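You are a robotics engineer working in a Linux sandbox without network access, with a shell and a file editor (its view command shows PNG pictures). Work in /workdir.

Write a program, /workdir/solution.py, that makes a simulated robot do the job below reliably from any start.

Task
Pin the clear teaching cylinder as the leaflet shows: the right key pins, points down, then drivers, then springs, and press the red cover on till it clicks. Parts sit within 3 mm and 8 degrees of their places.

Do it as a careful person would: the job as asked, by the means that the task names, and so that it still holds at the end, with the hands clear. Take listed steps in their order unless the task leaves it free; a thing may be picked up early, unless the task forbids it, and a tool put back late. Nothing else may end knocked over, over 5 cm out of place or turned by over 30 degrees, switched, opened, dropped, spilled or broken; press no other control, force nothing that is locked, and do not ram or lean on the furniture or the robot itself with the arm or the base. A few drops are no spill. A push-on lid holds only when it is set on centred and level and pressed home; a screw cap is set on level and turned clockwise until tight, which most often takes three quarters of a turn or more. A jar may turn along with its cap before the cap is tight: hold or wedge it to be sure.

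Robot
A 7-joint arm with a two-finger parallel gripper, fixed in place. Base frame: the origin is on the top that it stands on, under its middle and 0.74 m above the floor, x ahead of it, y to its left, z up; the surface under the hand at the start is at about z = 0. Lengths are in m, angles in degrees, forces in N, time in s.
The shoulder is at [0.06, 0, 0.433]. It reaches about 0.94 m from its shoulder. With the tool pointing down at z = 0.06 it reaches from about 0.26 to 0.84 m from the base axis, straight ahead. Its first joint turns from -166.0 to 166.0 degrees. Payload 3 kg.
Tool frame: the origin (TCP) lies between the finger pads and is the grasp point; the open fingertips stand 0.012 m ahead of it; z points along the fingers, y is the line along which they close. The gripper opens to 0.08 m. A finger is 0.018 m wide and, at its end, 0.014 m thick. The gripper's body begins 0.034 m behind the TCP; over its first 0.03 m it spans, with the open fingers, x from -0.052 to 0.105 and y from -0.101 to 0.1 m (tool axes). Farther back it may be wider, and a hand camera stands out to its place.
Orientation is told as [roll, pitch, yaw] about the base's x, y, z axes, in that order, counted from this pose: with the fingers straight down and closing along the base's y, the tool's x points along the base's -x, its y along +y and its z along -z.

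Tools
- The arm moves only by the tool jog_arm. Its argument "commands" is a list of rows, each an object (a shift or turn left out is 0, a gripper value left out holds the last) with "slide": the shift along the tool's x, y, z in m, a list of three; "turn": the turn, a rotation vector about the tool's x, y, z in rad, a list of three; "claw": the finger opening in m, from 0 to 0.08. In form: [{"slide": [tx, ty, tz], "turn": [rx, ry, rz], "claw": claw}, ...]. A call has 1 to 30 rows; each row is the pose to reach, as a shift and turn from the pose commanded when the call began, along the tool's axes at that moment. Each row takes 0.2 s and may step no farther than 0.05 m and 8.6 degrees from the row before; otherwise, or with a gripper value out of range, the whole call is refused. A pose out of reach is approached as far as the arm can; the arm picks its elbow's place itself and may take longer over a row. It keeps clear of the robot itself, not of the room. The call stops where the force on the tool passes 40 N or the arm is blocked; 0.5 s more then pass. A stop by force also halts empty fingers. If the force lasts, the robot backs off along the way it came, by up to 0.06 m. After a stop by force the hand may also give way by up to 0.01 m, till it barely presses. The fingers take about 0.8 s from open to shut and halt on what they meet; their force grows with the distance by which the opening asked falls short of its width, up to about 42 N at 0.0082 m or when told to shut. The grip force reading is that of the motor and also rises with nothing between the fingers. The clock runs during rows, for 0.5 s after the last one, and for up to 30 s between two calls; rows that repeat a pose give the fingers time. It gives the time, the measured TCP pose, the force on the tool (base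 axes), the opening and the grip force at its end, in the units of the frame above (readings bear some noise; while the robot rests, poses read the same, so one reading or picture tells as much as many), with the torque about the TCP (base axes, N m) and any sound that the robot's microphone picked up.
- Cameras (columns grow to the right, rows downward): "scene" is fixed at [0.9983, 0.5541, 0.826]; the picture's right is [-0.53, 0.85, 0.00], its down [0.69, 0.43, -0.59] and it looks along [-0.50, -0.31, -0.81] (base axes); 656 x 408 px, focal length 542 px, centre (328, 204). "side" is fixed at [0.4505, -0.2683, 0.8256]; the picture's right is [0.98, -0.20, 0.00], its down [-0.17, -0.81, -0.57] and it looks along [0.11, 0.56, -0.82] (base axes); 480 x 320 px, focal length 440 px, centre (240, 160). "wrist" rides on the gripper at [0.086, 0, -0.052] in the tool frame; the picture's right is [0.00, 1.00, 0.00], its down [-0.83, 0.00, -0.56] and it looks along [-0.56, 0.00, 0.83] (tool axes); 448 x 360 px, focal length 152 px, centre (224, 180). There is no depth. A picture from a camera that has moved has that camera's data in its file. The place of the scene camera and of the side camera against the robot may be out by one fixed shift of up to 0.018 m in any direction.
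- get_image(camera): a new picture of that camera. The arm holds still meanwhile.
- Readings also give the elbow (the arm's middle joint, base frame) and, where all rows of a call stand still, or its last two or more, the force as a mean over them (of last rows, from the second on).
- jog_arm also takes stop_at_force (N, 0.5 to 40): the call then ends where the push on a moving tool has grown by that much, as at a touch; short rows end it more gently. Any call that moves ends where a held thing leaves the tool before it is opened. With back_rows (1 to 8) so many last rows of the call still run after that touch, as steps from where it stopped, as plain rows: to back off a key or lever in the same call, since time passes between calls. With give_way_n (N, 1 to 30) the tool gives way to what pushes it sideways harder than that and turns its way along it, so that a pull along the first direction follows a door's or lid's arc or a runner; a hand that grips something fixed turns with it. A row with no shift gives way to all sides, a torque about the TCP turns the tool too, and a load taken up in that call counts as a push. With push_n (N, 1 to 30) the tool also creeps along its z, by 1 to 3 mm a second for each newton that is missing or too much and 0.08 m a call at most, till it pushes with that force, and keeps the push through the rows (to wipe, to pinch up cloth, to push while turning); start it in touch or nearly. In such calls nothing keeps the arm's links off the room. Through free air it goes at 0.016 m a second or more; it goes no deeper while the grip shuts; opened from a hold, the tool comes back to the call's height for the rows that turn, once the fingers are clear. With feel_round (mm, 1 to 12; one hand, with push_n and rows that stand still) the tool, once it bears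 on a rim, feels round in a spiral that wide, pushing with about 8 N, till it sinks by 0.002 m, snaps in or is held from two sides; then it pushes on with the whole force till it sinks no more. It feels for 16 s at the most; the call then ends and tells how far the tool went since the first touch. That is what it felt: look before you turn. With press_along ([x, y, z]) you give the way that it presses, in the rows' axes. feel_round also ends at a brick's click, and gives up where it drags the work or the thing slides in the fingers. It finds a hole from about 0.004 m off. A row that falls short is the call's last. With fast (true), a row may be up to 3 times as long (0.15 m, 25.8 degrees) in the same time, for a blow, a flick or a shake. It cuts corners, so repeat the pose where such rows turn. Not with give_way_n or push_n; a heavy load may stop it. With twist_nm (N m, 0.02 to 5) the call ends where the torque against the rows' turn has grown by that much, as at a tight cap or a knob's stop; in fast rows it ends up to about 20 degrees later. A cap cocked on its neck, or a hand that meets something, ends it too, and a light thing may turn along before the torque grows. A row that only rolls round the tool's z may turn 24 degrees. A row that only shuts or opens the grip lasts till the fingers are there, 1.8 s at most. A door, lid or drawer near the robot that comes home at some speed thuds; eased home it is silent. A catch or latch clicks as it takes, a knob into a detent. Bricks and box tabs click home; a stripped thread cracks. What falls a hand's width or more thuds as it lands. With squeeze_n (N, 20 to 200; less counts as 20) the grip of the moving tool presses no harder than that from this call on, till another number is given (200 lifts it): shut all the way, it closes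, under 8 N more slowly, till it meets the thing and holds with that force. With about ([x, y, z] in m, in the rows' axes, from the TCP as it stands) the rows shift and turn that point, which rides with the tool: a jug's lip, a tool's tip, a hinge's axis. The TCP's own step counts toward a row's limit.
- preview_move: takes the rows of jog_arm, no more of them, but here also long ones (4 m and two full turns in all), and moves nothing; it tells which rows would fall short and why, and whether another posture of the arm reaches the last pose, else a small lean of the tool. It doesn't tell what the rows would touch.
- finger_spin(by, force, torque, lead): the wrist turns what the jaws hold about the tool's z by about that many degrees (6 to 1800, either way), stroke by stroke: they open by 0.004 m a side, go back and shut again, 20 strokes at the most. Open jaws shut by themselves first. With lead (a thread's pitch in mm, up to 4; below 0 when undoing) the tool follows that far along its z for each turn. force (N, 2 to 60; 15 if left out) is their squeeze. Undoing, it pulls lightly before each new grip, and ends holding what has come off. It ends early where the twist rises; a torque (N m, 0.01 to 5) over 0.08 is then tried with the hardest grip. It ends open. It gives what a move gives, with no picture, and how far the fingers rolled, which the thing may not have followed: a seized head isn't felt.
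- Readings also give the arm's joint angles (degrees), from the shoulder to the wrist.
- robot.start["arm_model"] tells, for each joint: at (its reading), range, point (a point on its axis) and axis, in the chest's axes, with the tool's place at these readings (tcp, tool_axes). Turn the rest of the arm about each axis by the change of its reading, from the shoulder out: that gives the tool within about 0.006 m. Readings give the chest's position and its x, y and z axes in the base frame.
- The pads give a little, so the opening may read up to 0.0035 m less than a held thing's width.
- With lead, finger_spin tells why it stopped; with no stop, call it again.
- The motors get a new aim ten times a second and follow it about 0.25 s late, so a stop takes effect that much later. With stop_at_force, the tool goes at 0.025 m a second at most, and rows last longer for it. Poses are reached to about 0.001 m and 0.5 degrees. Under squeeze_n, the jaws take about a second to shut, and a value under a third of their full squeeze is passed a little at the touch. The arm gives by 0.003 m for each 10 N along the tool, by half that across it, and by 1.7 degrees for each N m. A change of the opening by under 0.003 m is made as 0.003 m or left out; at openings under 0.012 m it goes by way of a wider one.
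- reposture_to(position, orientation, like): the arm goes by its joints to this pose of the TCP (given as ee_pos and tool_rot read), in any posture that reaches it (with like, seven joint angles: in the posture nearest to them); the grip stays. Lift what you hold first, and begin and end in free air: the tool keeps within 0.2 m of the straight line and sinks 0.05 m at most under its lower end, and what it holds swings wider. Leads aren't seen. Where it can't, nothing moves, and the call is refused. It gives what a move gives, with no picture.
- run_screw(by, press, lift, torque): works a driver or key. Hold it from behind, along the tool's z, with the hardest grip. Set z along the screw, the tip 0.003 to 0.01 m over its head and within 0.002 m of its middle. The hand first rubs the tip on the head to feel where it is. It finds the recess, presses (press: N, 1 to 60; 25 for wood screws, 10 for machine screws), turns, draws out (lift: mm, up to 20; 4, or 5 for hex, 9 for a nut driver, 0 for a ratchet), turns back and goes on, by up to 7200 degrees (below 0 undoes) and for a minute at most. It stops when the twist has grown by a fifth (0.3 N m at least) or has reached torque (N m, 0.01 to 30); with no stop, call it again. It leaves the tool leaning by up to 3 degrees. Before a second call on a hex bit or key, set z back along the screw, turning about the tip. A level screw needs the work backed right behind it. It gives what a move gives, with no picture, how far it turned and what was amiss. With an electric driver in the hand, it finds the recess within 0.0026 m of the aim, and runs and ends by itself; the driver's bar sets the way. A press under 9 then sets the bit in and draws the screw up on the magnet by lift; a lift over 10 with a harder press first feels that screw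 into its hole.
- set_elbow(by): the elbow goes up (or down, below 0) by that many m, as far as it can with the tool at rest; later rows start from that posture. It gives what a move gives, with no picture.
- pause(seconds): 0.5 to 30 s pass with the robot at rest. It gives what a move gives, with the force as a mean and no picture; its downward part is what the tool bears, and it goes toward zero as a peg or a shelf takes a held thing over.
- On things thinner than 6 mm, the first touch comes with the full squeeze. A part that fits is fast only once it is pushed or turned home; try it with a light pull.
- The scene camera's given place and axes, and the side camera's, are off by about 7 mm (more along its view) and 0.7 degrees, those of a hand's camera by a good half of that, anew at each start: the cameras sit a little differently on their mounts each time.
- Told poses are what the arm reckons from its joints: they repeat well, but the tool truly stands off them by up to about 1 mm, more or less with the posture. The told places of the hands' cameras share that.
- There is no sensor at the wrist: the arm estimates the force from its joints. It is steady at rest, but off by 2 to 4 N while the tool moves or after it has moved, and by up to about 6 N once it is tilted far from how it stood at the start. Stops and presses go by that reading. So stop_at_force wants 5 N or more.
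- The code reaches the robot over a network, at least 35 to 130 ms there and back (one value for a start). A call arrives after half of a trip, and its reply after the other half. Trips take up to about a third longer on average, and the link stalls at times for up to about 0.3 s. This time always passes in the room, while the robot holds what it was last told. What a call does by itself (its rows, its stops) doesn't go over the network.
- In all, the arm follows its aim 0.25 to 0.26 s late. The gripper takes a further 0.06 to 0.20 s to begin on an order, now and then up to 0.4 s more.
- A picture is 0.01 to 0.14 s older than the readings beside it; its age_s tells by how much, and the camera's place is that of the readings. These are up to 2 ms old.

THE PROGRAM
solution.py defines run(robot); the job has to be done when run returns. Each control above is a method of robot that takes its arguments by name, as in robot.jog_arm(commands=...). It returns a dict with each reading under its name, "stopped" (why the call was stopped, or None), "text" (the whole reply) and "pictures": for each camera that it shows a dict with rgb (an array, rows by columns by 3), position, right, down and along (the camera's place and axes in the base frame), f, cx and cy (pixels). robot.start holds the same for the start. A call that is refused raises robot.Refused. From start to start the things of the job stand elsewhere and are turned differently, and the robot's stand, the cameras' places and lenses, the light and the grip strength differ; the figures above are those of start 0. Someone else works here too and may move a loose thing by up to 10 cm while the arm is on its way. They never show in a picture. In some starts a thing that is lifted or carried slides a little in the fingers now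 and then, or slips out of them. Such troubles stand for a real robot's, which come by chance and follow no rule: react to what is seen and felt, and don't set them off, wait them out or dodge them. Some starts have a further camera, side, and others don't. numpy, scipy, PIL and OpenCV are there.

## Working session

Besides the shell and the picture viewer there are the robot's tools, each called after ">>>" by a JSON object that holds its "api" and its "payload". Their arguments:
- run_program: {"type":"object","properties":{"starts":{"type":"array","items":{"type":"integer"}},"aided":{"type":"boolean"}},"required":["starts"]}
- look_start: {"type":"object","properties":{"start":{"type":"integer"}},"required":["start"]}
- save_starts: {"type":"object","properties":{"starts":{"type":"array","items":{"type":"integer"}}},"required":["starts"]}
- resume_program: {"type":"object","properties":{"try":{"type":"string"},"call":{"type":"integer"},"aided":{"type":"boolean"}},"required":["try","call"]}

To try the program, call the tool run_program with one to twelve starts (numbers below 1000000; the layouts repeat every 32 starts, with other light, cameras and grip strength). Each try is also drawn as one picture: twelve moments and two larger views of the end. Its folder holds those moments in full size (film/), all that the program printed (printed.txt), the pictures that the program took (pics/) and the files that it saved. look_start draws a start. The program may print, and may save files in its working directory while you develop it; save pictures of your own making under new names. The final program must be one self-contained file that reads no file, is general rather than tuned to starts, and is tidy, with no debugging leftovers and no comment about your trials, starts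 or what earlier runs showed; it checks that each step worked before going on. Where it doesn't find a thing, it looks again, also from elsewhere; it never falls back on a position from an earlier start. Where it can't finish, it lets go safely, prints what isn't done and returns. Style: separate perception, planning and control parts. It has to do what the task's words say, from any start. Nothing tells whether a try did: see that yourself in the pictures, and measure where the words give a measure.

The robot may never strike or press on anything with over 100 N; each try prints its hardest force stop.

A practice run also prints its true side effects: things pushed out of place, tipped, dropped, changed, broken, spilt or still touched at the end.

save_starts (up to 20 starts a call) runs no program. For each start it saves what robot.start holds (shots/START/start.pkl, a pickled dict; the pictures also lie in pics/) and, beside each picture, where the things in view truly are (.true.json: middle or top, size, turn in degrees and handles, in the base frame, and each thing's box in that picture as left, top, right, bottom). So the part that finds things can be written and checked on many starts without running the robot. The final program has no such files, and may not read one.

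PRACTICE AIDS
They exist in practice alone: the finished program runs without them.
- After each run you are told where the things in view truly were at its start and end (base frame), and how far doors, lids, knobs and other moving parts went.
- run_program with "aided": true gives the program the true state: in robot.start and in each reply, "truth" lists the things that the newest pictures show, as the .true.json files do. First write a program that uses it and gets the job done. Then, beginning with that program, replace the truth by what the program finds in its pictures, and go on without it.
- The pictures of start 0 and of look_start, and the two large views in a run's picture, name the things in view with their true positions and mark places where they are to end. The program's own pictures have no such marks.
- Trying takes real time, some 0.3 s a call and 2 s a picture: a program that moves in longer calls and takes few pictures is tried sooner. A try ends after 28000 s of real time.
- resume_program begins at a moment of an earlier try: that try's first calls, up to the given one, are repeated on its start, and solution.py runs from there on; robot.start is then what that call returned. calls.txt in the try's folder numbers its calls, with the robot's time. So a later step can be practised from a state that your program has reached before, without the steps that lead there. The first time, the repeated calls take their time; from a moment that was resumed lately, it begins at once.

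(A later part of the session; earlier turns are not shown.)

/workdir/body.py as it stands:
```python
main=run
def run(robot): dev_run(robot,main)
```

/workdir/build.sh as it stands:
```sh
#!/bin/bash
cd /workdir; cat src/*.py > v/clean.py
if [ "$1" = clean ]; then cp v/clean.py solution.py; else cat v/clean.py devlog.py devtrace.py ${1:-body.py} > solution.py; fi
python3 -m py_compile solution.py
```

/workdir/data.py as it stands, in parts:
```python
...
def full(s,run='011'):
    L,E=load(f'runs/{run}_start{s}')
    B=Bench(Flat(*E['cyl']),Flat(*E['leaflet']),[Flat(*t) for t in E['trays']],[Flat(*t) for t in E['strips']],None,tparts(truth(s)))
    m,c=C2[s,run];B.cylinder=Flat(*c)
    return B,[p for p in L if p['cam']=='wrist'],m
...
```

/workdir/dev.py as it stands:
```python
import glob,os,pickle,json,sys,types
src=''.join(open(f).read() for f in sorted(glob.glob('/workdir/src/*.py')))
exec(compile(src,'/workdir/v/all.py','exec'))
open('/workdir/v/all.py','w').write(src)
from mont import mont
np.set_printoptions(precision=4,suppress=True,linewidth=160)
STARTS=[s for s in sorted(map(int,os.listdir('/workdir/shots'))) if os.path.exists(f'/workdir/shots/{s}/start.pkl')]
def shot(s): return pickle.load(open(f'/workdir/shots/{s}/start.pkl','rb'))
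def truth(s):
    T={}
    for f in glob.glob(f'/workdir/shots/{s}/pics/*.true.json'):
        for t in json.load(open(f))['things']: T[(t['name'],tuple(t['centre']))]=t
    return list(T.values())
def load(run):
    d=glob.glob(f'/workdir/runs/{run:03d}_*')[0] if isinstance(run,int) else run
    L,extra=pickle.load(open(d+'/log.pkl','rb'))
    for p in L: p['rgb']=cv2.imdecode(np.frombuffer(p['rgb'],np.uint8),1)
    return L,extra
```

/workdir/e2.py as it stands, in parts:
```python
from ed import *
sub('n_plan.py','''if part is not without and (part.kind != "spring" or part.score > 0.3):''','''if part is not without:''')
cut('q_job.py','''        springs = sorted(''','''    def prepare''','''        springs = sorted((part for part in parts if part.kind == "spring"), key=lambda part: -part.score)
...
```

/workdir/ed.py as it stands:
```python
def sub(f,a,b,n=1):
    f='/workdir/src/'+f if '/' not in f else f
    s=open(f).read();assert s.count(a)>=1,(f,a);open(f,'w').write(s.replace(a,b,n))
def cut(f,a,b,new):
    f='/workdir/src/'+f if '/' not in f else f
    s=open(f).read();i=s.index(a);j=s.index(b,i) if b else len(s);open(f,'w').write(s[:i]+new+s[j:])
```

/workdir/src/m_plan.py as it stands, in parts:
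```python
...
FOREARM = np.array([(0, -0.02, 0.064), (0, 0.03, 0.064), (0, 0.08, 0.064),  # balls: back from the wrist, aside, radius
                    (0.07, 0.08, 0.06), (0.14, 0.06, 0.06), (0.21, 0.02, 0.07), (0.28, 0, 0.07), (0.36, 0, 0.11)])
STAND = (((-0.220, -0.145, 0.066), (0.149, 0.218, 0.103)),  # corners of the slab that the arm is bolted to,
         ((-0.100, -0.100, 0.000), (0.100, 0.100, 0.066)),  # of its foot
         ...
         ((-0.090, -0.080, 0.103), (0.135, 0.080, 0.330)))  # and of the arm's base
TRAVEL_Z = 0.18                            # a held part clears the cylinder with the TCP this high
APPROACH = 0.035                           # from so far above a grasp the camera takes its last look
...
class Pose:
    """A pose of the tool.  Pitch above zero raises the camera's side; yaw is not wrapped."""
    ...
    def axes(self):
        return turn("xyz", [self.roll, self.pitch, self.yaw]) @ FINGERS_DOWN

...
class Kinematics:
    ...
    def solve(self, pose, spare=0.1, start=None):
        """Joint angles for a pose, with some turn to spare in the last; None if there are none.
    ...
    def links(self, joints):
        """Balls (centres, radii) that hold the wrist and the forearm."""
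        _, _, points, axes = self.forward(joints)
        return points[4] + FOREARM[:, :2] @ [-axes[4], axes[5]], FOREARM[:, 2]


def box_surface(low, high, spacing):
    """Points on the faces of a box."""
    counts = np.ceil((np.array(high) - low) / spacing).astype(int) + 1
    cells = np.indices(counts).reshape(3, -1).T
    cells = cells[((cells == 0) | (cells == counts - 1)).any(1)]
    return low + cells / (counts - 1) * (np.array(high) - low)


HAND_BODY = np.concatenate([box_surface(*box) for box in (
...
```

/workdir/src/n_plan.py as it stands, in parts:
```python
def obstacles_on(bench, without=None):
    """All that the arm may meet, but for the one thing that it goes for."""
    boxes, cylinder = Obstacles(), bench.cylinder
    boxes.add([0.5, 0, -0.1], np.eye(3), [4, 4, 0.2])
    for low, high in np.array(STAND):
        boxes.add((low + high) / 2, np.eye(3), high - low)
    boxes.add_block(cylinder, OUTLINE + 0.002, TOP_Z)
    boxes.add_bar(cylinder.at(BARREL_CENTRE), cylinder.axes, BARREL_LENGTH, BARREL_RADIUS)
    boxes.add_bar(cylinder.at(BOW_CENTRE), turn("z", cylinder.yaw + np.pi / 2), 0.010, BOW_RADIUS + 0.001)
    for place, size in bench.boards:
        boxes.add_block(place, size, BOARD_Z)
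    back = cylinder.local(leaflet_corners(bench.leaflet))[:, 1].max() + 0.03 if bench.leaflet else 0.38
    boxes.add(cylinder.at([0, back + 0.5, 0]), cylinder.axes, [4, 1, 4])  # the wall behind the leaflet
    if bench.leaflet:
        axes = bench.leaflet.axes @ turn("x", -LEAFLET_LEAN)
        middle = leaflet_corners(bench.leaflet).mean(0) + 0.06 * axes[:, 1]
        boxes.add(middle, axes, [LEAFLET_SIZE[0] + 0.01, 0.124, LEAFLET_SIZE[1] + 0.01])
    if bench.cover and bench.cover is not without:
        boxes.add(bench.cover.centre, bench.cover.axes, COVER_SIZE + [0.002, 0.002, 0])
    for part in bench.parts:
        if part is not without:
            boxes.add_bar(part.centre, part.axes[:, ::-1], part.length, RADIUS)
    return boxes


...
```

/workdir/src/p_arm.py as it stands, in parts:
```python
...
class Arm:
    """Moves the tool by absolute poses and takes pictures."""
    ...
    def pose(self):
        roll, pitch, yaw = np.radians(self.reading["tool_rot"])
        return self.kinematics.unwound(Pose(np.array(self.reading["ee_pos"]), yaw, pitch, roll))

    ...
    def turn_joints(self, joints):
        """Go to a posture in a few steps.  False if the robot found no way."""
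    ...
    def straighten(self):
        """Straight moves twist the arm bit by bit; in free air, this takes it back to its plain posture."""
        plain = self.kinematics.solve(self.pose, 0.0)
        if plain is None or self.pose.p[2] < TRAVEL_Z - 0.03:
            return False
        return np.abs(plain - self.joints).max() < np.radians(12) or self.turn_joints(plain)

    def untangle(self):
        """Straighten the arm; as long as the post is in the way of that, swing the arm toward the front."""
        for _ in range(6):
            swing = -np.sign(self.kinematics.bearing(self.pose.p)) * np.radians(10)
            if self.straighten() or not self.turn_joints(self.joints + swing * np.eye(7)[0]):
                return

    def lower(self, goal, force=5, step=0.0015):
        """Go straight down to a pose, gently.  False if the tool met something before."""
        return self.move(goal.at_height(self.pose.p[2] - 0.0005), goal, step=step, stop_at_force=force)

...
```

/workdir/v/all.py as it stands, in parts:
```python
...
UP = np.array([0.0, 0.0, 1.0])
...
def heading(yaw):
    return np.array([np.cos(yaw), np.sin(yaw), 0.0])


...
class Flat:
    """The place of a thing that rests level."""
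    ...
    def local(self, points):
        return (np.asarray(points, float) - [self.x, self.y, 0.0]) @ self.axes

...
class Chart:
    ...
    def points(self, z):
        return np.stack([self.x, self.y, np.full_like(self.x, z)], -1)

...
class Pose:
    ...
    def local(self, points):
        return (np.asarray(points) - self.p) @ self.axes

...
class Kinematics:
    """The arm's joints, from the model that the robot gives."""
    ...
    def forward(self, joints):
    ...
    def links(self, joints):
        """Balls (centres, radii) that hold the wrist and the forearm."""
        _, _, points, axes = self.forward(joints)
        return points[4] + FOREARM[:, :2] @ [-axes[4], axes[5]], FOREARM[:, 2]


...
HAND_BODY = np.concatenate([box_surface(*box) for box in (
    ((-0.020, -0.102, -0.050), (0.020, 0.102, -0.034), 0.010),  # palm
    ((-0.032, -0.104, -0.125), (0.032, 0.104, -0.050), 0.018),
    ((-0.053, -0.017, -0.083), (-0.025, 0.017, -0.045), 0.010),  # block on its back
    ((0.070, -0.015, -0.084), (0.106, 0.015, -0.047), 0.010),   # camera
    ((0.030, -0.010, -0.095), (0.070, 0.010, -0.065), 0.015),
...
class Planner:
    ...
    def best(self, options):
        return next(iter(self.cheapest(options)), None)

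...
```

View /workdir/v/o.png

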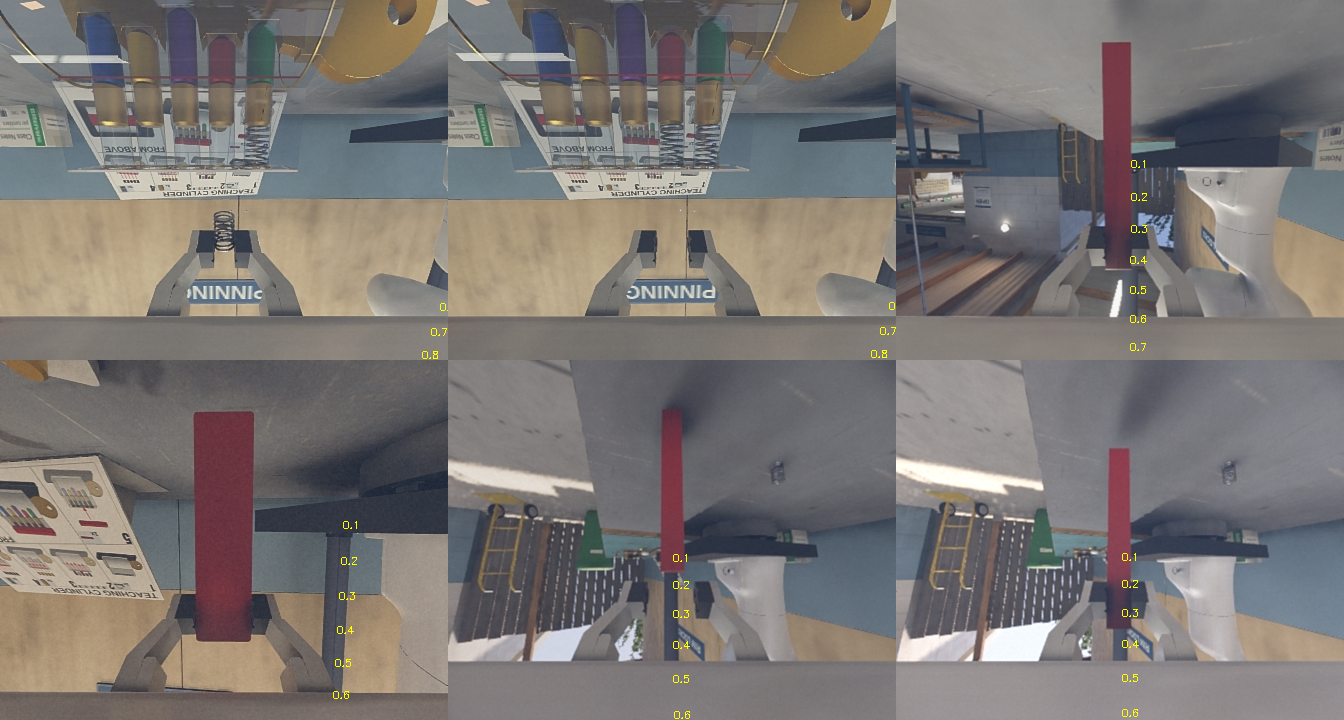

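```bash
cd /workdir; cat > t92.py <<'EOF'
from data import *
K=Kinematics(shot(17))
np.set_printoptions(suppress=True,precision=3)
ims=[]
for j in ([48.8,-52.3,68.5,157.5,55.8,63,72.1],[29.8, -79.2, 74.9, 154.7, 71.7, 86.7, 47.0],[21,-65,84,135,68,77,67],[50,-45,54,126,46,70,86],[67,-10,44,137,9,51,105],[126,4,-12,128,1,48,113]):
    j=np.radians(j);tcp,tool,pts,ax=K.forward(j);c,r=K.links(j)
    im=np.full((400,400,3),255,np.uint8);P=lambda p:(int(200+p[0]*400),int(280-p[1]*400))
    cv2.circle(im,P([-.167,.165]),12,(0,0,0),-1)
    for a,b in zip(pts,list(pts[1:])+[tcp]): cv2.line(im,P(a),P(b),(255,0,0),2)
    for a,b in zip(c,r): cv2.circle(im,P(a),int(b*400),(0,0,255))
    for q in (HAND_BODY@tool.T+tcp)[::5]: cv2.circle(im,P(q),1,(0,150,0))
    cv2.putText(im,str(np.degrees(j).round().astype(int)),(5,15),0,.45,0);ims.append(im)
cv2.imwrite('v/o.png',np.vstack([np.hstack(ims[:3]),np.hstack(ims[3:])]))
EOF
python3 t92.py
```

```text
(no output)
```

View /workdir/v/o.png

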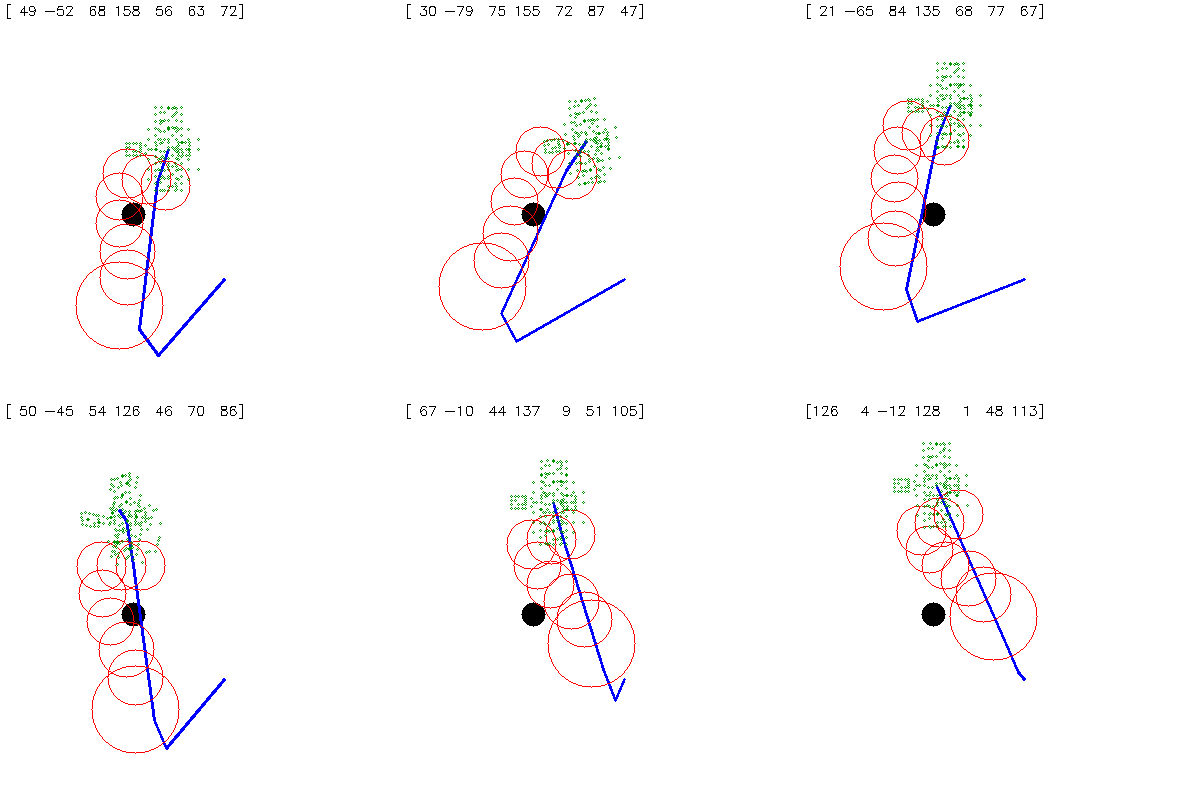

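```bash
cd /workdir; python3 - <<'EOF'
from ed import *
cut('p_arm.py','    def untangle(self):','    def lower(self','''    def untangle(self):
        """Get the arm into its plain posture, wherever it has started."""
        for joints in self.kinematics.way_off_post(self.joints):
            self.turn_joints(joints)
        self.straighten()

''')
sub('m_plan.py','''        return points[4] + FOREARM[:, :2] @ [-axes[4], axes[5]], FOREARM[:, 2]
''','''        return points[4] + FOREARM[:, :2] @ [-axes[4], axes[5]], FOREARM[:, 2]

    def way_off_post(self, joints):
        """If the post stands in the crook of the elbow, postures that open it and come back over the shoulder."""
        crook = np.r_[self.links(joints)[0], self.points[:1]][:, :2]
        if cv2.pointPolygonTest(crook.astype(np.float32), np.mean(POST, 0)[:2].tolist(), False) < 0:
            return []
        opened = np.r_[joints[:3], np.radians(45), joints[4:]]
        front = Pose(self.points[0] * [1, 1, 0] + 0.45 * heading(joints[0]) + 0.4 * UP, joints[0])
        return [opened, opened * [1, 1, 0, 1, 0, 1, 1], self.solve(front)]
''')
cut('m_plan.py','STAND = (','TRAVEL_Z =','''POST = ((-0.200, 0.135, 0.103), (-0.115, 0.218, 0.900))     # corners of the post behind the arm,
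STAND = (((-0.220, -0.145, 0.066), (0.149, 0.218, 0.103)),  # of the slab that both are bolted to,
         ((-0.100, -0.100, 0.000), (0.100, 0.100, 0.066)),  # of its foot
         ((-0.090, -0.080, 0.103), (0.135, 0.080, 0.330)))  # and of the arm's base
''')
sub('n_plan.py','np.array(STAND)','np.array(STAND + (POST,))')
EOF
cat > body_r.py <<'EOF'
def main(robot):
    arm=Arm(robot);K=arm.kinematics
    for j in K.way_off_post(arm.joints):
        print(np.degrees(j).round(),arm.turn_joints(j),np.degrees(arm.joints).round(),arm.pose.p.round(2),arm.reading['force'])
def run(robot): main(robot)
EOF
./build.sh body_r.py; cat > t94.py <<'EOF'
from data import *
import glob
K=Kinematics(shot(17))
for j in ([48.8,-52.3,68.5,157.5,55.8,63,72.1],[29.8, -79.2, 74.9, 154.7, 71.7, 86.7, 47.0],[21,-65,84,135,68,77,67],[50,-45,54,126,46,70,86]): print(len(K.way_off_post(np.radians(j))))
print([len(K.way_off_post(np.radians(shot(int(d[6:]))['joint angles']))) for d in glob.glob('shots/*')])
EOF
python3 t94.py
```

```text
3
3
3
3
[0, 0, 0, 0, 0, 0, 0, 0, 0, 0, 0, 0, 0, 0, 0, 0, 0, 0, 0, 0, 0, 0]
```

>>> {"api": "resume_program", "payload": {"try": "032_start49", "call": 1}}

```text
start 49: the program ran to its end; ended at 19 s after 11 calls; force stops 0; side effects: none; picture: runs/035_start49/film.png
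truly, at the start (base frame, m): green key pin middle [0.24, 0.54, 0.018], turned -137.0 degrees; brass driver pin middle [0.398, 0.714, 0.015], turned -142.0 degrees; pin spring middle [0.065, 0.511, 0.012], turned -142.0 degrees; red key pin middle [0.305, 0.6, 0.015], turned -137.0 degrees; brass driver pin middle [0.424, 0.681, 0.015], turned -142.0 degrees; pin spring middle [0.15, 0.465, 0.016], turned -135.0 degrees; purple key pin middle [0.254, 0.621, 0.021], turned -137.0 degrees; brass driver pin middle [0.45, 0.648, 0.015], turned -142.0 degrees; pin spring middle [0.199, 0.487, 0.012], turned 28.0 degrees; yellow key pin middle [0.273, 0.57, 0.017], turned -137.0 degrees; brass driver pin middle [0.476, 0.615, 0.015], turned -142.0 degrees; pin spring middle [0.245, 0.412, 0.012], turned 64.0 degrees; blue key pin middle [0.216, 0.683, 0.016], turned 48.0 degrees; brass driver pin middle [0.5, 0.505, 0.011], turned 49.0 degrees; pin spring middle [0.394, 0.347, 0.012], turned -112.0 degrees; red spring cover middle [0.043, 0.407, 0.008], turned -102.0 degrees
truly, at the end (base frame, m): green key pin middle [0.24, 0.54, 0.018], turned -137.0 degrees; brass driver pin middle [0.398, 0.714, 0.015], turned -142.0 degrees; pin spring middle [0.065, 0.511, 0.012], turned -142.0 degrees; red key pin middle [0.305, 0.6, 0.015], turned -137.0 degrees; brass driver pin middle [0.424, 0.681, 0.015], turned -142.0 degrees; pin spring middle [0.15, 0.465, 0.016], turned -135.0 degrees; purple key pin middle [0.254, 0.621, 0.021], turned -137.0 degrees; brass driver pin middle [0.45, 0.648, 0.015], turned -142.0 degrees; pin spring middle [0.199, 0.487, 0.012], turned 28.0 degrees; yellow key pin middle [0.273, 0.57, 0.017], turned -137.0 degrees; brass driver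 pin middle [0.476, 0.615, 0.015], turned -142.0 degrees; pin spring middle [0.245, 0.412, 0.012], turned 64.0 degrees; blue key pin middle [0.216, 0.683, 0.016], turned 48.0 degrees; brass driver pin middle [0.5, 0.505, 0.011], turned 49.0 degrees; pin spring middle [0.394, 0.347, 0.012], turned -112.0 degrees; red spring cover middle [0.043, 0.407, 0.008], turned -102.0 degrees
[ 49. -52.  68.  45.  56.  63.  72.] True [ 49. -51.  71.  45.  53.  62.  73.] [-0.65 -0.07  0.92] [-2.1, -0.5, -2.1]
[ 49. -52.   0.  45.   0.  63.  72.] True [ 47. -52.  -2.  45.   3.  63.  71.] [-0.08 -0.16  1.25] [-2.0, 7.4, -5.3]
[ 49. -15.  -0. 140.  -0.  55.   0.] True [ 48. -15.   1. 140.   0.  55.   0.] [0.36 0.34 0.4 ] [-0.4, -2.3, 1.4]
```

```bash
cd /workdir; python3 - <<'EOF'
from ed import *
sub('m_plan.py','''        front = Pose(self.points[0] * [1, 1, 0] + 0.45 * heading(joints[0]) + 0.4 * UP, joints[0])
        return [opened, opened * [1, 1, 0, 1, 0, 1, 1], self.solve(front)]
''','''        return [opened, opened * [1, 1, 0, 1, 0, 1, 1], CLEAR_OF_POST]
''')
sub('m_plan.py','TRAVEL_Z =','CLEAR_OF_POST = np.radians([75, -15, 0, 140, 0, 55, 0])  # a plain posture, with the hand high\nTRAVEL_Z =')
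EOF
./build.sh body.py; cat rep.py
```

```text
import sys,re,glob
# compact report of a run: rep.py 012 [start]
for d in sorted(glob.glob(f'runs/{sys.argv[1]}_start'+(sys.argv[2] if sys.argv[2:] else '*'))):
    o=open(d+'/out.txt').read().split('\n');sp=open(d+'/spy.txt').read().split('\n')
    c=lambda r:sum(bool(re.search(r,l)) for l in o)
    print(d[5:],'fill',c(r'^fill'),'feel',c('bear_down'),'survey',c(r'^ *survey'),'appNone',c('approach .*-> None'),'pickNone',c('take .*-> None'),'insF',c('insert .*-> False'),'isinF',c('is_in .*-> False'),'travelF',c('travel .*-> False'),'moveF',c(' move .*-> False'),'elbow',sum(' set ' in l[:9] for l in sp),'heard',[(l.split()[0],re.findall(r'heard: (\w+)',l)[0]) for l in sp if 'heard' in l],'hard',re.findall(r'(\d+), the hardest at (\d+)',''.join(sp))[-1:],'left',[l.split()[0] for l in sp if re.search('slid|slip|left the|leaves',l)],[l for l in o if 'Error' in l or 'GaveUp:' in l])
```

>>> {"api": "run_program", "payload": {"starts": [49,51,75,77,33,41,47,35], "aided": true}}

```text
start 49: the program ran to its end; ended at 1003 s after 536 calls; force stops 5, the hardest at 51 N; side effects: none; picture: runs/036_start49/film.png
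truly, at the start (base frame, m): green key pin middle [0.24, 0.54, 0.018], turned -137.0 degrees; brass driver pin middle [0.398, 0.714, 0.015], turned -142.0 degrees; pin spring middle [0.065, 0.511, 0.012], turned -142.0 degrees; red key pin middle [0.305, 0.6, 0.015], turned -137.0 degrees; brass driver pin middle [0.424, 0.681, 0.015], turned -142.0 degrees; pin spring middle [0.15, 0.465, 0.016], turned -135.0 degrees; purple key pin middle [0.254, 0.621, 0.021], turned -137.0 degrees; brass driver pin middle [0.45, 0.648, 0.015], turned -142.0 degrees; pin spring middle [0.199, 0.487, 0.012], turned 28.0 degrees; yellow key pin middle [0.273, 0.57, 0.017], turned -137.0 degrees; brass driver pin middle [0.476, 0.615, 0.015], turned -142.0 degrees; pin spring middle [0.245, 0.412, 0.012], turned 64.0 degrees; blue key pin middle [0.216, 0.683, 0.016], turned 48.0 degrees; brass driver pin middle [0.5, 0.505, 0.011], turned 49.0 degrees; pin spring middle [0.394, 0.347, 0.012], turned -112.0 degrees; red spring cover middle [0.043, 0.407, 0.008], turned -102.0 degrees
truly, at the end (base frame, m): green key pin middle [0.362, 0.523, 0.067], turned 12.0 degrees; brass driver pin middle [0.347, 0.508, 0.092], turned -90.0 degrees; pin spring middle [0.362, 0.523, 0.115], turned -128.0 degrees; red key pin middle [0.347, 0.508, 0.07], turned 34.0 degrees; brass driver pin middle [0.317, 0.478, 0.092], turned -122.0 degrees; pin spring middle [0.347, 0.508, 0.115], turned -125.0 degrees; purple key pin middle [0.332, 0.493, 0.064], turned -102.0 degrees; brass driver pin middle [0.332, 0.494, 0.092], turned -99.0 degrees; pin spring middle [0.317, 0.478, 0.115], turned -48.0 degrees; yellow key pin middle [0.317, 0.478, 0.069], turned 42.0 degrees; brass driver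 pin middle [0.302, 0.464, 0.092], turned -99.0 degrees; pin spring middle [0.302, 0.464, 0.115], turned 142.0 degrees; blue key pin middle [0.302, 0.464, 0.066], turned 78.0 degrees; brass driver pin middle [0.362, 0.523, 0.092], turned 45.0 degrees; pin spring middle [0.332, 0.493, 0.115], turned -65.0 degrees; red spring cover middle [0.332, 0.493, 0.128], turned -135.0 degrees
Done: the key pins, drivers and springs are in, and the cover has clicked.

start 51: the program ran to its end; ended at 549 s after 345 calls; force stops 0; side effects: none; picture: runs/036_start51/film.png
truly, at the start (base frame, m): green key pin middle [0.635, 0.247, 0.014], turned -17.0 degrees; brass driver pin middle [0.428, -0.006, 0.015], turned 34.0 degrees; pin spring middle [0.725, 0.338, 0.012], turned -125.0 degrees; red key pin middle [0.485, 0.175, 0.015], turned 45.0 degrees; brass driver pin middle [0.405, 0.029, 0.015], turned 34.0 degrees; pin spring middle [0.623, 0.347, 0.016], turned 43.0 degrees; purple key pin middle [0.657, 0.206, 0.017], turned -107.0 degrees; brass driver pin middle [0.382, 0.064, 0.015], turned 34.0 degrees; pin spring middle [0.594, 0.27, 0.012], turned -103.0 degrees; yellow key pin middle [0.516, 0.206, 0.017], turned 45.0 degrees; brass driver pin middle [0.359, 0.099, 0.015], turned 34.0 degrees; pin spring middle [0.566, 0.409, 0.016], turned 43.0 degrees; blue key pin middle [0.568, 0.089, 0.016], turned -71.0 degrees; brass driver pin middle [0.265, 0.236, 0.011], turned 162.0 degrees; pin spring middle [0.376, 0.37, 0.012], turned -168.0 degrees; red spring cover middle [0.66, 0.501, 0.008], turned 20.0 degrees
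truly, at the end (base frame, m): green key pin middle [0.414, 0.252, 0.067], turned 64.0 degrees; brass driver pin middle [0.429, 0.266, 0.092], turned -39.0 degrees; pin spring middle [0.414, 0.252, 0.115], turned -43.0 degrees; red key pin middle [0.429, 0.266, 0.07], turned 44.0 degrees; brass driver pin middle [0.474, 0.311, 0.092], turned -38.0 degrees; pin spring middle [0.459, 0.296, 0.115], turned 118.0 degrees; purple key pin middle [0.444, 0.281, 0.064], turned -10.0 degrees; brass driver pin middle [0.459, 0.297, 0.092], turned 124.0 degrees; pin spring middle [0.429, 0.267, 0.115], turned -174.0 degrees; yellow key pin middle [0.459, 0.296, 0.069], turned 44.0 degrees; brass driver pin middle [0.444, 0.281, 0.092], turned 124.0 degrees; pin spring middle [0.444, 0.282, 0.115], turned 95.0 degrees; blue key pin middle [0.474, 0.311, 0.066], turned 27.0 degrees; brass driver pin middle [0.413, 0.252, 0.092], turned 101.0 degrees; pin spring middle [0.474, 0.311, 0.115], turned -168.0 degrees; red spring cover middle [0.444, 0.282, 0.128], turned 45.0 degrees
Done: the key pins, drivers and springs are in, and the cover has clicked.

start 75: the program ran to its end; ended at 567 s after 364 calls; force stops 2, the hardest at 40 N; side effects: none; picture: runs/036_start75/film.png
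truly, at the start (base frame, m): green key pin middle [0.258, 0.545, 0.018], turned 94.0 degrees; brass driver pin middle [0.305, 0.226, 0.015], turned 87.0 degrees; pin spring middle [0.233, 0.721, 0.012], turned -142.0 degrees; red key pin middle [0.265, 0.457, 0.015], turned 94.0 degrees; brass driver pin middle [0.263, 0.228, 0.015], turned 87.0 degrees; pin spring middle [0.272, 0.615, 0.016], turned 90.0 degrees; purple key pin middle [0.381, 0.319, 0.017], turned -33.0 degrees; brass driver pin middle [0.221, 0.23, 0.015], turned 87.0 degrees; pin spring middle [0.23, 0.615, 0.016], turned 90.0 degrees; yellow key pin middle [0.261, 0.501, 0.017], turned 94.0 degrees; brass driver pin middle [0.179, 0.232, 0.015], turned 87.0 degrees; pin spring middle [0.188, 0.615, 0.016], turned 90.0 degrees; blue key pin middle [0.328, 0.328, 0.016], turned 154.0 degrees; brass driver pin middle [0.137, 0.234, 0.015], turned 87.0 degrees; pin spring middle [0.069, 0.619, 0.012], turned -106.0 degrees; red spring cover middle [0.19, 0.783, 0.008], turned 168.0 degrees
truly, at the end (base frame, m): green key pin middle [0.165, 0.423, 0.067], turned 100.0 degrees; brass driver pin middle [0.166, 0.507, 0.092], turned 13.0 degrees; pin spring middle [0.165, 0.422, 0.115], turned -69.0 degrees; red key pin middle [0.165, 0.444, 0.07], turned 101.0 degrees; brass driver pin middle [0.165, 0.423, 0.092], turned 18.0 degrees; pin spring middle [0.165, 0.444, 0.115], turned 170.0 degrees; purple key pin middle [0.165, 0.464, 0.064], turned -103.0 degrees; brass driver pin middle [0.165, 0.465, 0.092], turned 18.0 degrees; pin spring middle [0.165, 0.485, 0.115], turned 164.0 degrees; yellow key pin middle [0.165, 0.485, 0.069], turned 100.0 degrees; brass driver pin middle [0.165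, 0.486, 0.092], turned -169.0 degrees; pin spring middle [0.166, 0.507, 0.115], turned 17.0 degrees; blue key pin middle [0.165, 0.506, 0.066], turned -107.0 degrees; brass driver pin middle [0.165, 0.444, 0.092], turned -161.0 degrees; red spring cover middle [0.165, 0.465, 0.129], turned 90.0 degrees; teaching cylinder middle [0.165, 0.444, 0.064], turned 90.0 degrees
Done: the key pins, drivers and springs are in, and the cover has clicked.

start 77: the program ran to its end; ended at 594 s after 373 calls; force stops 0; side effects: none; picture: runs/036_start77/film.png
truly, at the start (base frame, m): green key pin middle [0.225, 0.58, 0.018], turned 86.0 degrees; brass driver pin middle [0.265, 0.322, 0.015], turned 105.0 degrees; pin spring middle [0.299, 0.706, 0.012], turned 38.0 degrees; red key pin middle [0.219, 0.493, 0.015], turned 86.0 degrees; brass driver pin middle [0.224, 0.311, 0.015], turned 105.0 degrees; pin spring middle [0.243, 0.757, 0.012], turned -112.0 degrees; purple key pin middle [0.341, 0.484, 0.017], turned 85.0 degrees; brass driver pin middle [0.184, 0.3, 0.015], turned 105.0 degrees; pin spring middle [0.158, 0.7, 0.007], turned 162.0 degrees; yellow key pin middle [0.222, 0.536, 0.017], turned 86.0 degrees; brass driver pin middle [0.143, 0.289, 0.015], turned 105.0 degrees; pin spring middle [0.122, 0.655, 0.016], turned 88.0 degrees; blue key pin middle [0.324, 0.363, 0.016], turned 66.0 degrees; brass driver pin middle [0.028, 0.434, 0.011], turned 51.0 degrees; pin spring middle [0.001, 0.67, 0.012], turned 154.0 degrees; red spring cover middle [0.153, 0.811, 0.008], turned 105.0 degrees
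truly, at the end (base frame, m): green key pin middle [0.116, 0.471, 0.067], turned 101.0 degrees; brass driver pin middle [0.116, 0.555, 0.092], turned -160.0 degrees; pin spring middle [0.116, 0.514, 0.115], turned 121.0 degrees; red key pin middle [0.115, 0.492, 0.07], turned 78.0 degrees; brass driver pin middle [0.115, 0.492, 0.092], turned -174.0 degrees; pin spring middle [0.116, 0.492, 0.115], turned -38.0 degrees; purple key pin middle [0.116, 0.513, 0.064], turned 172.0 degrees; brass driver pin middle [0.115, 0.535, 0.092], turned -169.0 degrees; pin spring middle [0.115, 0.471, 0.115], turned -44.0 degrees; yellow key pin middle [0.116, 0.534, 0.069], turned 79.0 degrees; brass driver pin middle [0.116, 0.514, 0.092], turned 57.0 degrees; pin spring middle [0.116, 0.556, 0.115], turned 19.0 degrees; blue key pin middle [0.115, 0.556, 0.066], turned 166.0 degrees; brass driver pin middle [0.116, 0.471, 0.092], turned -167.0 degrees; pin spring middle [0.116, 0.535, 0.115], turned -166.0 degrees; red spring cover middle [0.116, 0.514, 0.129], turned 90.0 degrees
Done: the key pins, drivers and springs are in, and the cover has clicked.

start 33: the program ran to its end; ended at 739 s after 435 calls; force stops 2, the hardest at 40 N; side effects: none; picture: runs/036_start33/film.png
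truly, at the start (base frame, m): green key pin middle [0.616, -0.323, 0.018], turned 0.0 degrees; brass driver pin middle [0.338, -0.368, 0.015], turned -16.0 degrees; pin spring middle [0.613, -0.441, 0.012], turned 24.0 degrees; red key pin middle [0.528, -0.323, 0.015], turned 0.0 degrees; brass driver pin middle [0.349, -0.327, 0.015], turned -16.0 degrees; pin spring middle [0.723, -0.386, 0.016], turned 1.0 degrees; purple key pin middle [0.567, -0.438, 0.017], turned -107.0 degrees; brass driver pin middle [0.361, -0.287, 0.015], turned -16.0 degrees; pin spring middle [0.722, -0.344, 0.016], turned 1.0 degrees; yellow key pin middle [0.572, -0.323, 0.017], turned 0.0 degrees; brass driver pin middle [0.372, -0.246, 0.015], turned -16.0 degrees; pin spring middle [0.721, -0.302, 0.016], turned 1.0 degrees; blue key pin middle [0.454, -0.414, 0.016], turned 135.0 degrees; brass driver pin middle [0.383, -0.206, 0.015], turned -16.0 degrees; pin spring middle [0.734, -0.161, 0.012], turned -85.0 degrees; red spring cover middle [0.847, -0.27, 0.008], turned 158.0 degrees
truly, at the end (base frame, m): green key pin middle [0.522, -0.214, 0.067], turned 2.0 degrees; brass driver pin middle [0.606, -0.215, 0.092], turned -76.0 degrees; pin spring middle [0.606, -0.215, 0.115], turned -54.0 degrees; red key pin middle [0.544, -0.215, 0.07], turned 3.0 degrees; brass driver pin middle [0.564, -0.215, 0.092], turned -83.0 degrees; pin spring middle [0.544, -0.214, 0.115], turned 93.0 degrees; purple key pin middle [0.564, -0.215, 0.064], turned 169.0 degrees; brass driver pin middle [0.522, -0.214, 0.092], turned -88.0 degrees; pin spring middle [0.522, -0.215, 0.115], turned 112.0 degrees; yellow key pin middle [0.585, -0.215, 0.069], turned 1.0 degrees; brass driver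 pin middle [0.585, -0.214, 0.092], turned -99.0 degrees; pin spring middle [0.564, -0.215, 0.115], turned 83.0 degrees; blue key pin middle [0.606, -0.215, 0.066], turned 64.0 degrees; brass driver pin middle [0.544, -0.215, 0.092], turned -68.0 degrees; pin spring middle [0.585, -0.214, 0.115], turned -46.0 degrees; red spring cover middle [0.564, -0.215, 0.128], turned -180.0 degrees
Done: the key pins, drivers and springs are in, and the cover has clicked.

start 41: the program ran to its end; ended at 598 s after 353 calls; force stops 2, the hardest at 40 N; side effects: none; picture: runs/036_start41/film.png
truly, at the start (base frame, m): green key pin middle [0.616, -0.223, 0.018], turned 0.0 degrees; brass driver pin middle [0.34, -0.243, 0.015], turned -4.0 degrees; pin spring middle [0.783, -0.333, 0.012], turned 139.0 degrees; red key pin middle [0.528, -0.223, 0.015], turned 0.0 degrees; brass driver pin middle [0.343, -0.201, 0.015], turned -4.0 degrees; pin spring middle [0.671, -0.26, 0.012], turned 62.0 degrees; purple key pin middle [0.55, -0.273, 0.021], turned 0.0 degrees; brass driver pin middle [0.346, -0.159, 0.015], turned -4.0 degrees; pin spring middle [0.737, -0.158, 0.016], turned 2.0 degrees; yellow key pin middle [0.572, -0.223, 0.017], turned 0.0 degrees; brass driver pin middle [0.349, -0.117, 0.015], turned -4.0 degrees; pin spring middle [0.735, -0.116, 0.016], turned 2.0 degrees; blue key pin middle [0.462, -0.326, 0.016], turned 7.0 degrees; brass driver pin middle [0.352, -0.075, 0.015], turned -4.0 degrees; pin spring middle [0.728, -0.021, 0.012], turned 64.0 degrees; red spring cover middle [0.854, -0.236, 0.008], turned 30.0 degrees
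truly, at the end (base frame, m): green key pin middle [0.523, -0.115, 0.067], turned 1.0 degrees; brass driver pin middle [0.607, -0.114, 0.092], turned -79.0 degrees; pin spring middle [0.544, -0.115, 0.115], turned -132.0 degrees; red key pin middle [0.544, -0.114, 0.07], turned -19.0 degrees; brass driver pin middle [0.523, -0.115, 0.092], turned 95.0 degrees; pin spring middle [0.565, -0.115, 0.115], turned 161.0 degrees; purple key pin middle [0.565, -0.115, 0.064], turned 89.0 degrees; brass driver pin middle [0.544, -0.114, 0.092], turned 80.0 degrees; pin spring middle [0.607, -0.115, 0.115], turned 77.0 degrees; yellow key pin middle [0.586, -0.115, 0.069], turned 2.0 degrees; pin spring middle [0.586, -0.115, 0.115], turned 51.0 degrees; blue key pin middle [0.607, -0.115, 0.066], turned 101.0 degrees; pin spring middle [0.523, -0.115, 0.115], turned 74.0 degrees; red spring cover middle [0.565, -0.115, 0.129], turned 0.0 degrees; teaching cylinder middle [0.544, -0.115, 0.064], turned 0.0 degrees; orange key pin middle [0.484, -0.223, 0.014], turned 0.0 degrees
Done: the key pins, drivers and springs are in, and the cover has clicked.

start 47: the program ran to its end; ended at 800 s after 519 calls; force stops 0; side effects: none; picture: runs/036_start47/film.png
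truly, at the start (base frame, m): green key pin middle [0.566, -0.323, 0.018], turned 0.0 degrees; brass driver pin middle [0.281, -0.324, 0.015], turned -12.0 degrees; pin spring middle [0.737, -0.334, 0.012], turned -87.0 degrees; red key pin middle [0.478, -0.323, 0.015], turned 0.0 degrees; brass driver pin middle [0.29, -0.283, 0.015], turned -12.0 degrees; pin spring middle [0.619, -0.355, 0.012], turned -107.0 degrees; purple key pin middle [0.5, -0.439, 0.017], turned -142.0 degrees; brass driver pin middle [0.299, -0.242, 0.015], turned -12.0 degrees; pin spring middle [0.625, -0.315, 0.012], turned -26.0 degrees; yellow key pin middle [0.522, -0.323, 0.017], turned 0.0 degrees; brass driver pin middle [0.308, -0.201, 0.015], turned -12.0 degrees; pin spring middle [0.665, -0.238, 0.016], turned 0.0 degrees; blue key pin middle [0.353, -0.409, 0.016], turned -50.0 degrees; brass driver pin middle [0.317, -0.16, 0.015], turned -12.0 degrees; pin spring middle [0.593, -0.104, 0.012], turned 153.0 degrees; red spring cover middle [0.776, -0.199, 0.008], turned 37.0 degrees
truly, at the end (base frame, m): green key pin middle [0.473, -0.214, 0.067], turned 1.0 degrees; brass driver pin middle [0.474, -0.215, 0.092], turned -81.0 degrees; pin spring middle [0.473, -0.214, 0.115], turned 4.0 degrees; red key pin middle [0.494, -0.215, 0.07], turned 3.0 degrees; brass driver pin middle [0.494, -0.214, 0.092], turned -78.0 degrees; pin spring middle [0.536, -0.215, 0.115], turned 177.0 degrees; purple key pin middle [0.515, -0.215, 0.064], turned 146.0 degrees; brass driver pin middle [0.557, -0.214, 0.092], turned -86.0 degrees; pin spring middle [0.557, -0.215, 0.115], turned -106.0 degrees; yellow key pin middle [0.536, -0.215, 0.069], turned -11.0 degrees; brass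 driver pin middle [0.515, -0.215, 0.092], turned -117.0 degrees; pin spring middle [0.515, -0.215, 0.115], turned -74.0 degrees; blue key pin middle [0.557, -0.214, 0.066], turned -124.0 degrees; brass driver pin middle [0.536, -0.214, 0.092], turned -102.0 degrees; pin spring middle [0.494, -0.215, 0.115], turned 136.0 degrees; red spring cover middle [0.515, -0.215, 0.129], turned 0.0 degrees
Done: the key pins, drivers and springs are in, and the cover has clicked.

start 35: the program ran to its end; ended at 580 s after 358 calls; force stops 2, the hardest at 40 N; side effects: none; picture: runs/036_start35/film.png
truly, at the start (base frame, m): green key pin middle [0.555, 0.324, 0.018], turned 47.0 degrees; brass driver pin middle [0.384, 0.113, 0.015], turned 46.0 degrees; pin spring middle [0.643, 0.243, 0.012], turned -102.0 degrees; red key pin middle [0.495, 0.26, 0.015], turned 47.0 degrees; brass driver pin middle [0.354, 0.142, 0.015], turned 46.0 degrees; pin spring middle [0.625, 0.327, 0.012], turned -96.0 degrees; purple key pin middle [0.554, 0.175, 0.017], turned -71.0 degrees; brass driver pin middle [0.324, 0.171, 0.015], turned 46.0 degrees; pin spring middle [0.611, 0.413, 0.016], turned 49.0 degrees; yellow key pin middle [0.525, 0.292, 0.017], turned 47.0 degrees; brass driver pin middle [0.293, 0.2, 0.015], turned 46.0 degrees; pin spring middle [0.58, 0.441, 0.016], turned 49.0 degrees; blue key pin middle [0.434, 0.077, 0.016], turned -71.0 degrees; brass driver pin middle [0.241, 0.322, 0.011], turned 16.0 degrees; pin spring middle [0.377, 0.478, 0.012], turned 49.0 degrees; red spring cover middle [0.708, 0.441, 0.008], turned 144.0 degrees
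truly, at the end (base frame, m): green key pin middle [0.416, 0.324, 0.067], turned 49.0 degrees; brass driver pin middle [0.46, 0.368, 0.092], turned 150.0 degrees; pin spring middle [0.415, 0.324, 0.115], turned -8.0 degrees; red key pin middle [0.43, 0.339, 0.07], turned 52.0 degrees; brass driver pin middle [0.416, 0.324, 0.092], turned 123.0 degrees; purple key pin middle [0.445, 0.353, 0.064], turned 18.0 degrees; brass driver pin middle [0.431, 0.339, 0.092], turned 126.0 degrees; yellow key pin middle [0.461, 0.368, 0.069], turned 29.0 degrees; brass driver pin middle [0.476, 0.384, 0.092], turned 114.0 degrees; blue key pin middle [0.475, 0.383, 0.066], turned 25.0 degrees; brass driver pin middle [0.445, 0.353, 0.092], turned 61.0 degrees; red spring cover middle [0.446, 0.354, 0.129], turned -135.0 degrees; teaching cylinder middle [0.431, 0.339, 0.064], turned 45.0 degrees; orange key pin middle [0.465, 0.227, 0.014], turned 47.0 degrees; pink key pin middle [0.576, 0.274, 0.023], turned 47.0 degrees; numbered pin rack middle [0.531, 0.256, 0.006], turned 47.0 degrees
Done: the key pins, drivers and springs are in, and the cover has clicked.
```

```bash
cd /workdir; python3 rep.py 036; cat > t95.py <<'EOF'
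from data import *
import glob
for d in sorted(glob.glob(f'runs/{sys.argv[1]}_*')):
    L,E=load(d);c=Flat(*E['cyl']);best=None
    for p in L:
        T=[t for t in p['truth'] if ('pin' in t['name'] or 'spring' in t['name']) and 'cover' not in t['name'] and 'rack' not in t['name'] and abs(c.local(t['centre'])[1])<.003 and t['centre'][2]>.05]
        if best is None or len(T)>=len(best[1]): best=p['call'],T
    print(d,best[0],L[-1]['call'],len(best[1]),' '.join('%s%d@%d/%d'%(t['name'][0:2] if t['name'][:3]!='pin' else 'S',round(c.local(t['centre'])[0]/.021)+3,t['centre'][2]*1e3,t['tilt']) for t in sorted(best[1],key=lambda t:(round(c.local(t['centre'])[0]/.021),t['centre'][2]))))
EOF
python3 t95.py 036
```

```text
036_start33 fill 15 feel 8 survey 3 appNone 0 pickNone 0 insF 0 isinF 0 travelF 0 moveF 1 elbow 0 heard [('429', 'snap')] hard [('2', '40')] left ['166'] []
036_start35 fill 15 feel 6 survey 1 appNone 0 pickNone 0 insF 0 isinF 0 travelF 0 moveF 0 elbow 0 heard [('351', 'snap')] hard [('2', '40')] left [] []
036_start41 fill 15 feel 5 survey 1 appNone 0 pickNone 0 insF 0 isinF 0 travelF 0 moveF 0 elbow 0 heard [('347', 'snap')] hard [('2', '40')] left [] []
036_start47 fill 15 feel 5 survey 2 appNone 13 pickNone 0 insF 0 isinF 0 travelF 0 moveF 1 elbow 0 heard [('513', 'snap')] hard [] left ['149'] []
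036_start49 fill 15 feel 13 survey 3 appNone 3 pickNone 0 insF 2 isinF 0 travelF 0 moveF 0 elbow 0 heard [('530', 'snap')] hard [('5', '51')] left [] []
036_start51 fill 15 feel 7 survey 1 appNone 0 pickNone 0 insF 0 isinF 0 travelF 0 moveF 0 elbow 0 heard [('337', 'snap')] hard [] left [] []
036_start75 fill 15 feel 6 survey 1 appNone 0 pickNone 0 insF 0 isinF 0 travelF 0 moveF 0 elbow 0 heard [('358', 'snap')] hard [('2', '40')] left [] []
036_start77 fill 15 feel 5 survey 1 appNone 0 pickNone 0 insF 0 isinF 0 travelF 0 moveF 0 elbow 0 heard [('367', 'snap')] hard [] left [] []
runs/036_start33 433 433 15 gr1@67/0 br1@92/0 S1@115/0 re2@70/0 br2@92/0 S2@115/0 pu3@64/0 br3@92/0 S3@115/0 ye4@69/0 br4@92/0 S4@115/0 bl5@66/0 br5@92/0 S5@115/0
runs/036_start35 356 356 15 gr1@67/0 br1@92/0 S1@115/0 re2@70/0 br2@92/0 S2@115/0 pu3@64/0 br3@92/0 S3@115/0 ye4@69/0 br4@92/0 S4@115/0 bl5@66/0 br5@92/0 S5@115/0
runs/036_start41 351 351 15 gr1@67/0 br1@92/0 S1@115/0 re2@70/0 br2@92/0 S2@115/0 pu3@64/0 br3@92/0 S3@115/0 ye4@69/0 br4@92/0 S4@115/0 bl5@66/0 br5@92/0 S5@115/0
runs/036_start47 517 517 15 gr1@67/0 br1@92/0 S1@115/0 re2@70/0 br2@92/0 S2@115/0 pu3@64/0 br3@92/0 S3@115/0 ye4@69/0 br4@92/0 S4@115/0 bl5@66/0 br5@92/0 S5@115/0
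runs/036_start49 534 534 15 gr1@67/0 br1@92/0 S1@115/0 re2@70/0 br2@92/0 S2@115/0 pu3@64/0 br3@92/0 S3@115/0 ye4@69/0 br4@92/0 S4@115/0 bl5@66/0 br5@92/0 S5@115/0
runs/036_start51 343 343 15 gr1@67/0 br1@92/0 S1@115/0 re2@70/0 br2@92/0 S2@115/0 pu3@64/0 br3@92/0 S3@115/0 ye4@69/0 br4@92/0 S4@115/0 bl5@66/0 br5@92/0 S5@115/0
runs/036_start75 362 362 15 gr1@67/0 br1@92/0 S1@115/0 re2@70/0 br2@92/0 S2@115/0 pu3@64/0 br3@92/0 S3@115/0 ye4@69/0 br4@92/0 S4@115/0 bl5@66/0 br5@92/0 S5@115/0
runs/036_start77 371 371 15 gr1@67/0 br1@92/0 S1@115/0 re2@70/0 br2@92/0 S2@115/0 pu3@64/0 br3@92/0 S3@115/0 ye4@69/0 br4@92/0 S4@115/0 bl5@66/0 br5@92/0 S5@115/0
```

```bash
cd /workdir; grep -n -E "approach .*-> None|^fill|survey|refit_part.*None" runs/036_start47/out.txt | cut -c1-230 | sed -n 1,60p
```

```text
4: survey #44-44 [14] -> None F(515.6 -215.0 0.1) S(776.4 -198.0 8.4|0.3 0.3 36.8) 1 2 red(479.3 -323.6 15.0 0.50) blue(353.2 -410.3 15.5 0.69) green(566.8 -323.6 18.0 0.47) orange(437.4 -324.5 9.5 0.33) purple(500.2 -439.9 17.0 0
13:fill #44-64 green 0 -> None
23:fill #64-82 red 1 -> None
31:fill #82-101 purple 2 -> None
41:fill #101-120 yellow 3 -> None
49:fill #120-139 blue 4 -> None
57: survey #178-178 [10] -> None F(516.0 -214.9 0.0) S(776.1 -198.9 8.2|-0.1 0.0 36.8) 1 2 orange(438.1 -324.3 9.5 0.32) driver(282.0 -324.1 15.0 0.50) driver(308.4 -201.0 15.0 0.47) driver(317.0 -159.4 15.0 0.45) driver(290.8 -28
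66:fill #139-197 driver 0 -> None
74:fill #197-214 driver 1 -> None
82:fill #214-232 driver 2 -> None
90:fill #232-249 driver 3 -> None
98:fill #249-266 driver 4 -> None
106:fill #266-286 spring 0 -> None
114:fill #286-303 spring 1 -> None
122:fill #303-322 spring 2 -> None
123:  approach #322-329 opt[spring_-92(562.9 -332.5 17.0 0.40) P(562.7 -340.3 25.9|88 -15 0) g28] spring_88(562.9 -332.5 17.0 0.40) -> None
124:  approach #329-338 pinch[spring_98(460.7 -391.0 7.0 0.41) P(459.4 -391.4 16.0|16 16 0) g42] spring_98(460.7 -391.0 7.0 0.41) -> None
125:  approach #338-347 opt[spring_-85(518.9 -330.8 17.0 0.33) P(519.6 -338.6 25.9|95 -15 0) g28] spring_95(518.9 -330.8 17.0 0.33) -> None
126:  approach #347-357 opt[spring(620.2 -357.5 16.0 0.33) P(620.2 -357.5 26.0|-7 0 0) g28] spring(620.2 -357.5 16.0 0.33) -> None
127:  approach #357-365 opt[spring(613.5 -354.3 16.0 0.61) P(613.5 -354.3 26.0|-15 0 0) g28] spring(613.5 -354.3 16.0 0.61) -> None
137:fill #322-385 spring 3 -> None
138:  approach #385-392 opt[spring(665.8 -197.1 16.0 0.29) P(666.2 -197.3 27.0|-30 7 0) g28] spring(665.8 -197.1 16.0 0.29) -> None
139:  approach #392-403 pinch[spring_2(435.7 -262.9 17.0 0.29) P(435.2 -267.6 27.0|84 -33 0) g42] spring_2(435.7 -262.9 17.0 0.29) -> None
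140:  approach #403-414 opt[spring_-80(498.3 -379.4 17.0 0.28) P(500.1 -390.1 26.8|-80 45 0) g28] spring_100(498.3 -379.4 17.0 0.28) -> None
141:  approach #414-426 pinch[spring_131^45(429.4 -334.8 15.2 0.26) P(427.7 -332.9 28.7|86 0 0) g40] spring_131^45(429.4 -334.8 15.2 0.26) -> None
142:  approach #426-437 opt[spring_-98(540.3 -391.6 17.0 0.26) P(538.8 -402.4 26.8|-98 45 0) g28] spring_82(540.3 -391.6 17.0 0.26) -> None
143:  approach #437-449 pinch[spring_2(520.3 -267.9 17.0 0.25) P(519.9 -271.7 26.6|84 -24 0) g42] spring_2(520.3 -267.9 17.0 0.25) -> None
144:  approach #449-457 pinch[spring_178(479.3 -267.4 17.0 0.25) P(479.1 -271.2 26.6|88 -24 0) g40] spring_178(479.3 -267.4 17.0 0.25) -> None
145:  approach #457-467 opt[spring(626.4 -315.9 16.0 0.24) P(626.4 -315.9 26.0|-8 0 0) g28] spring(626.4 -315.9 16.0 0.24) -> None
155:fill #385-487 spring 4 -> None
```

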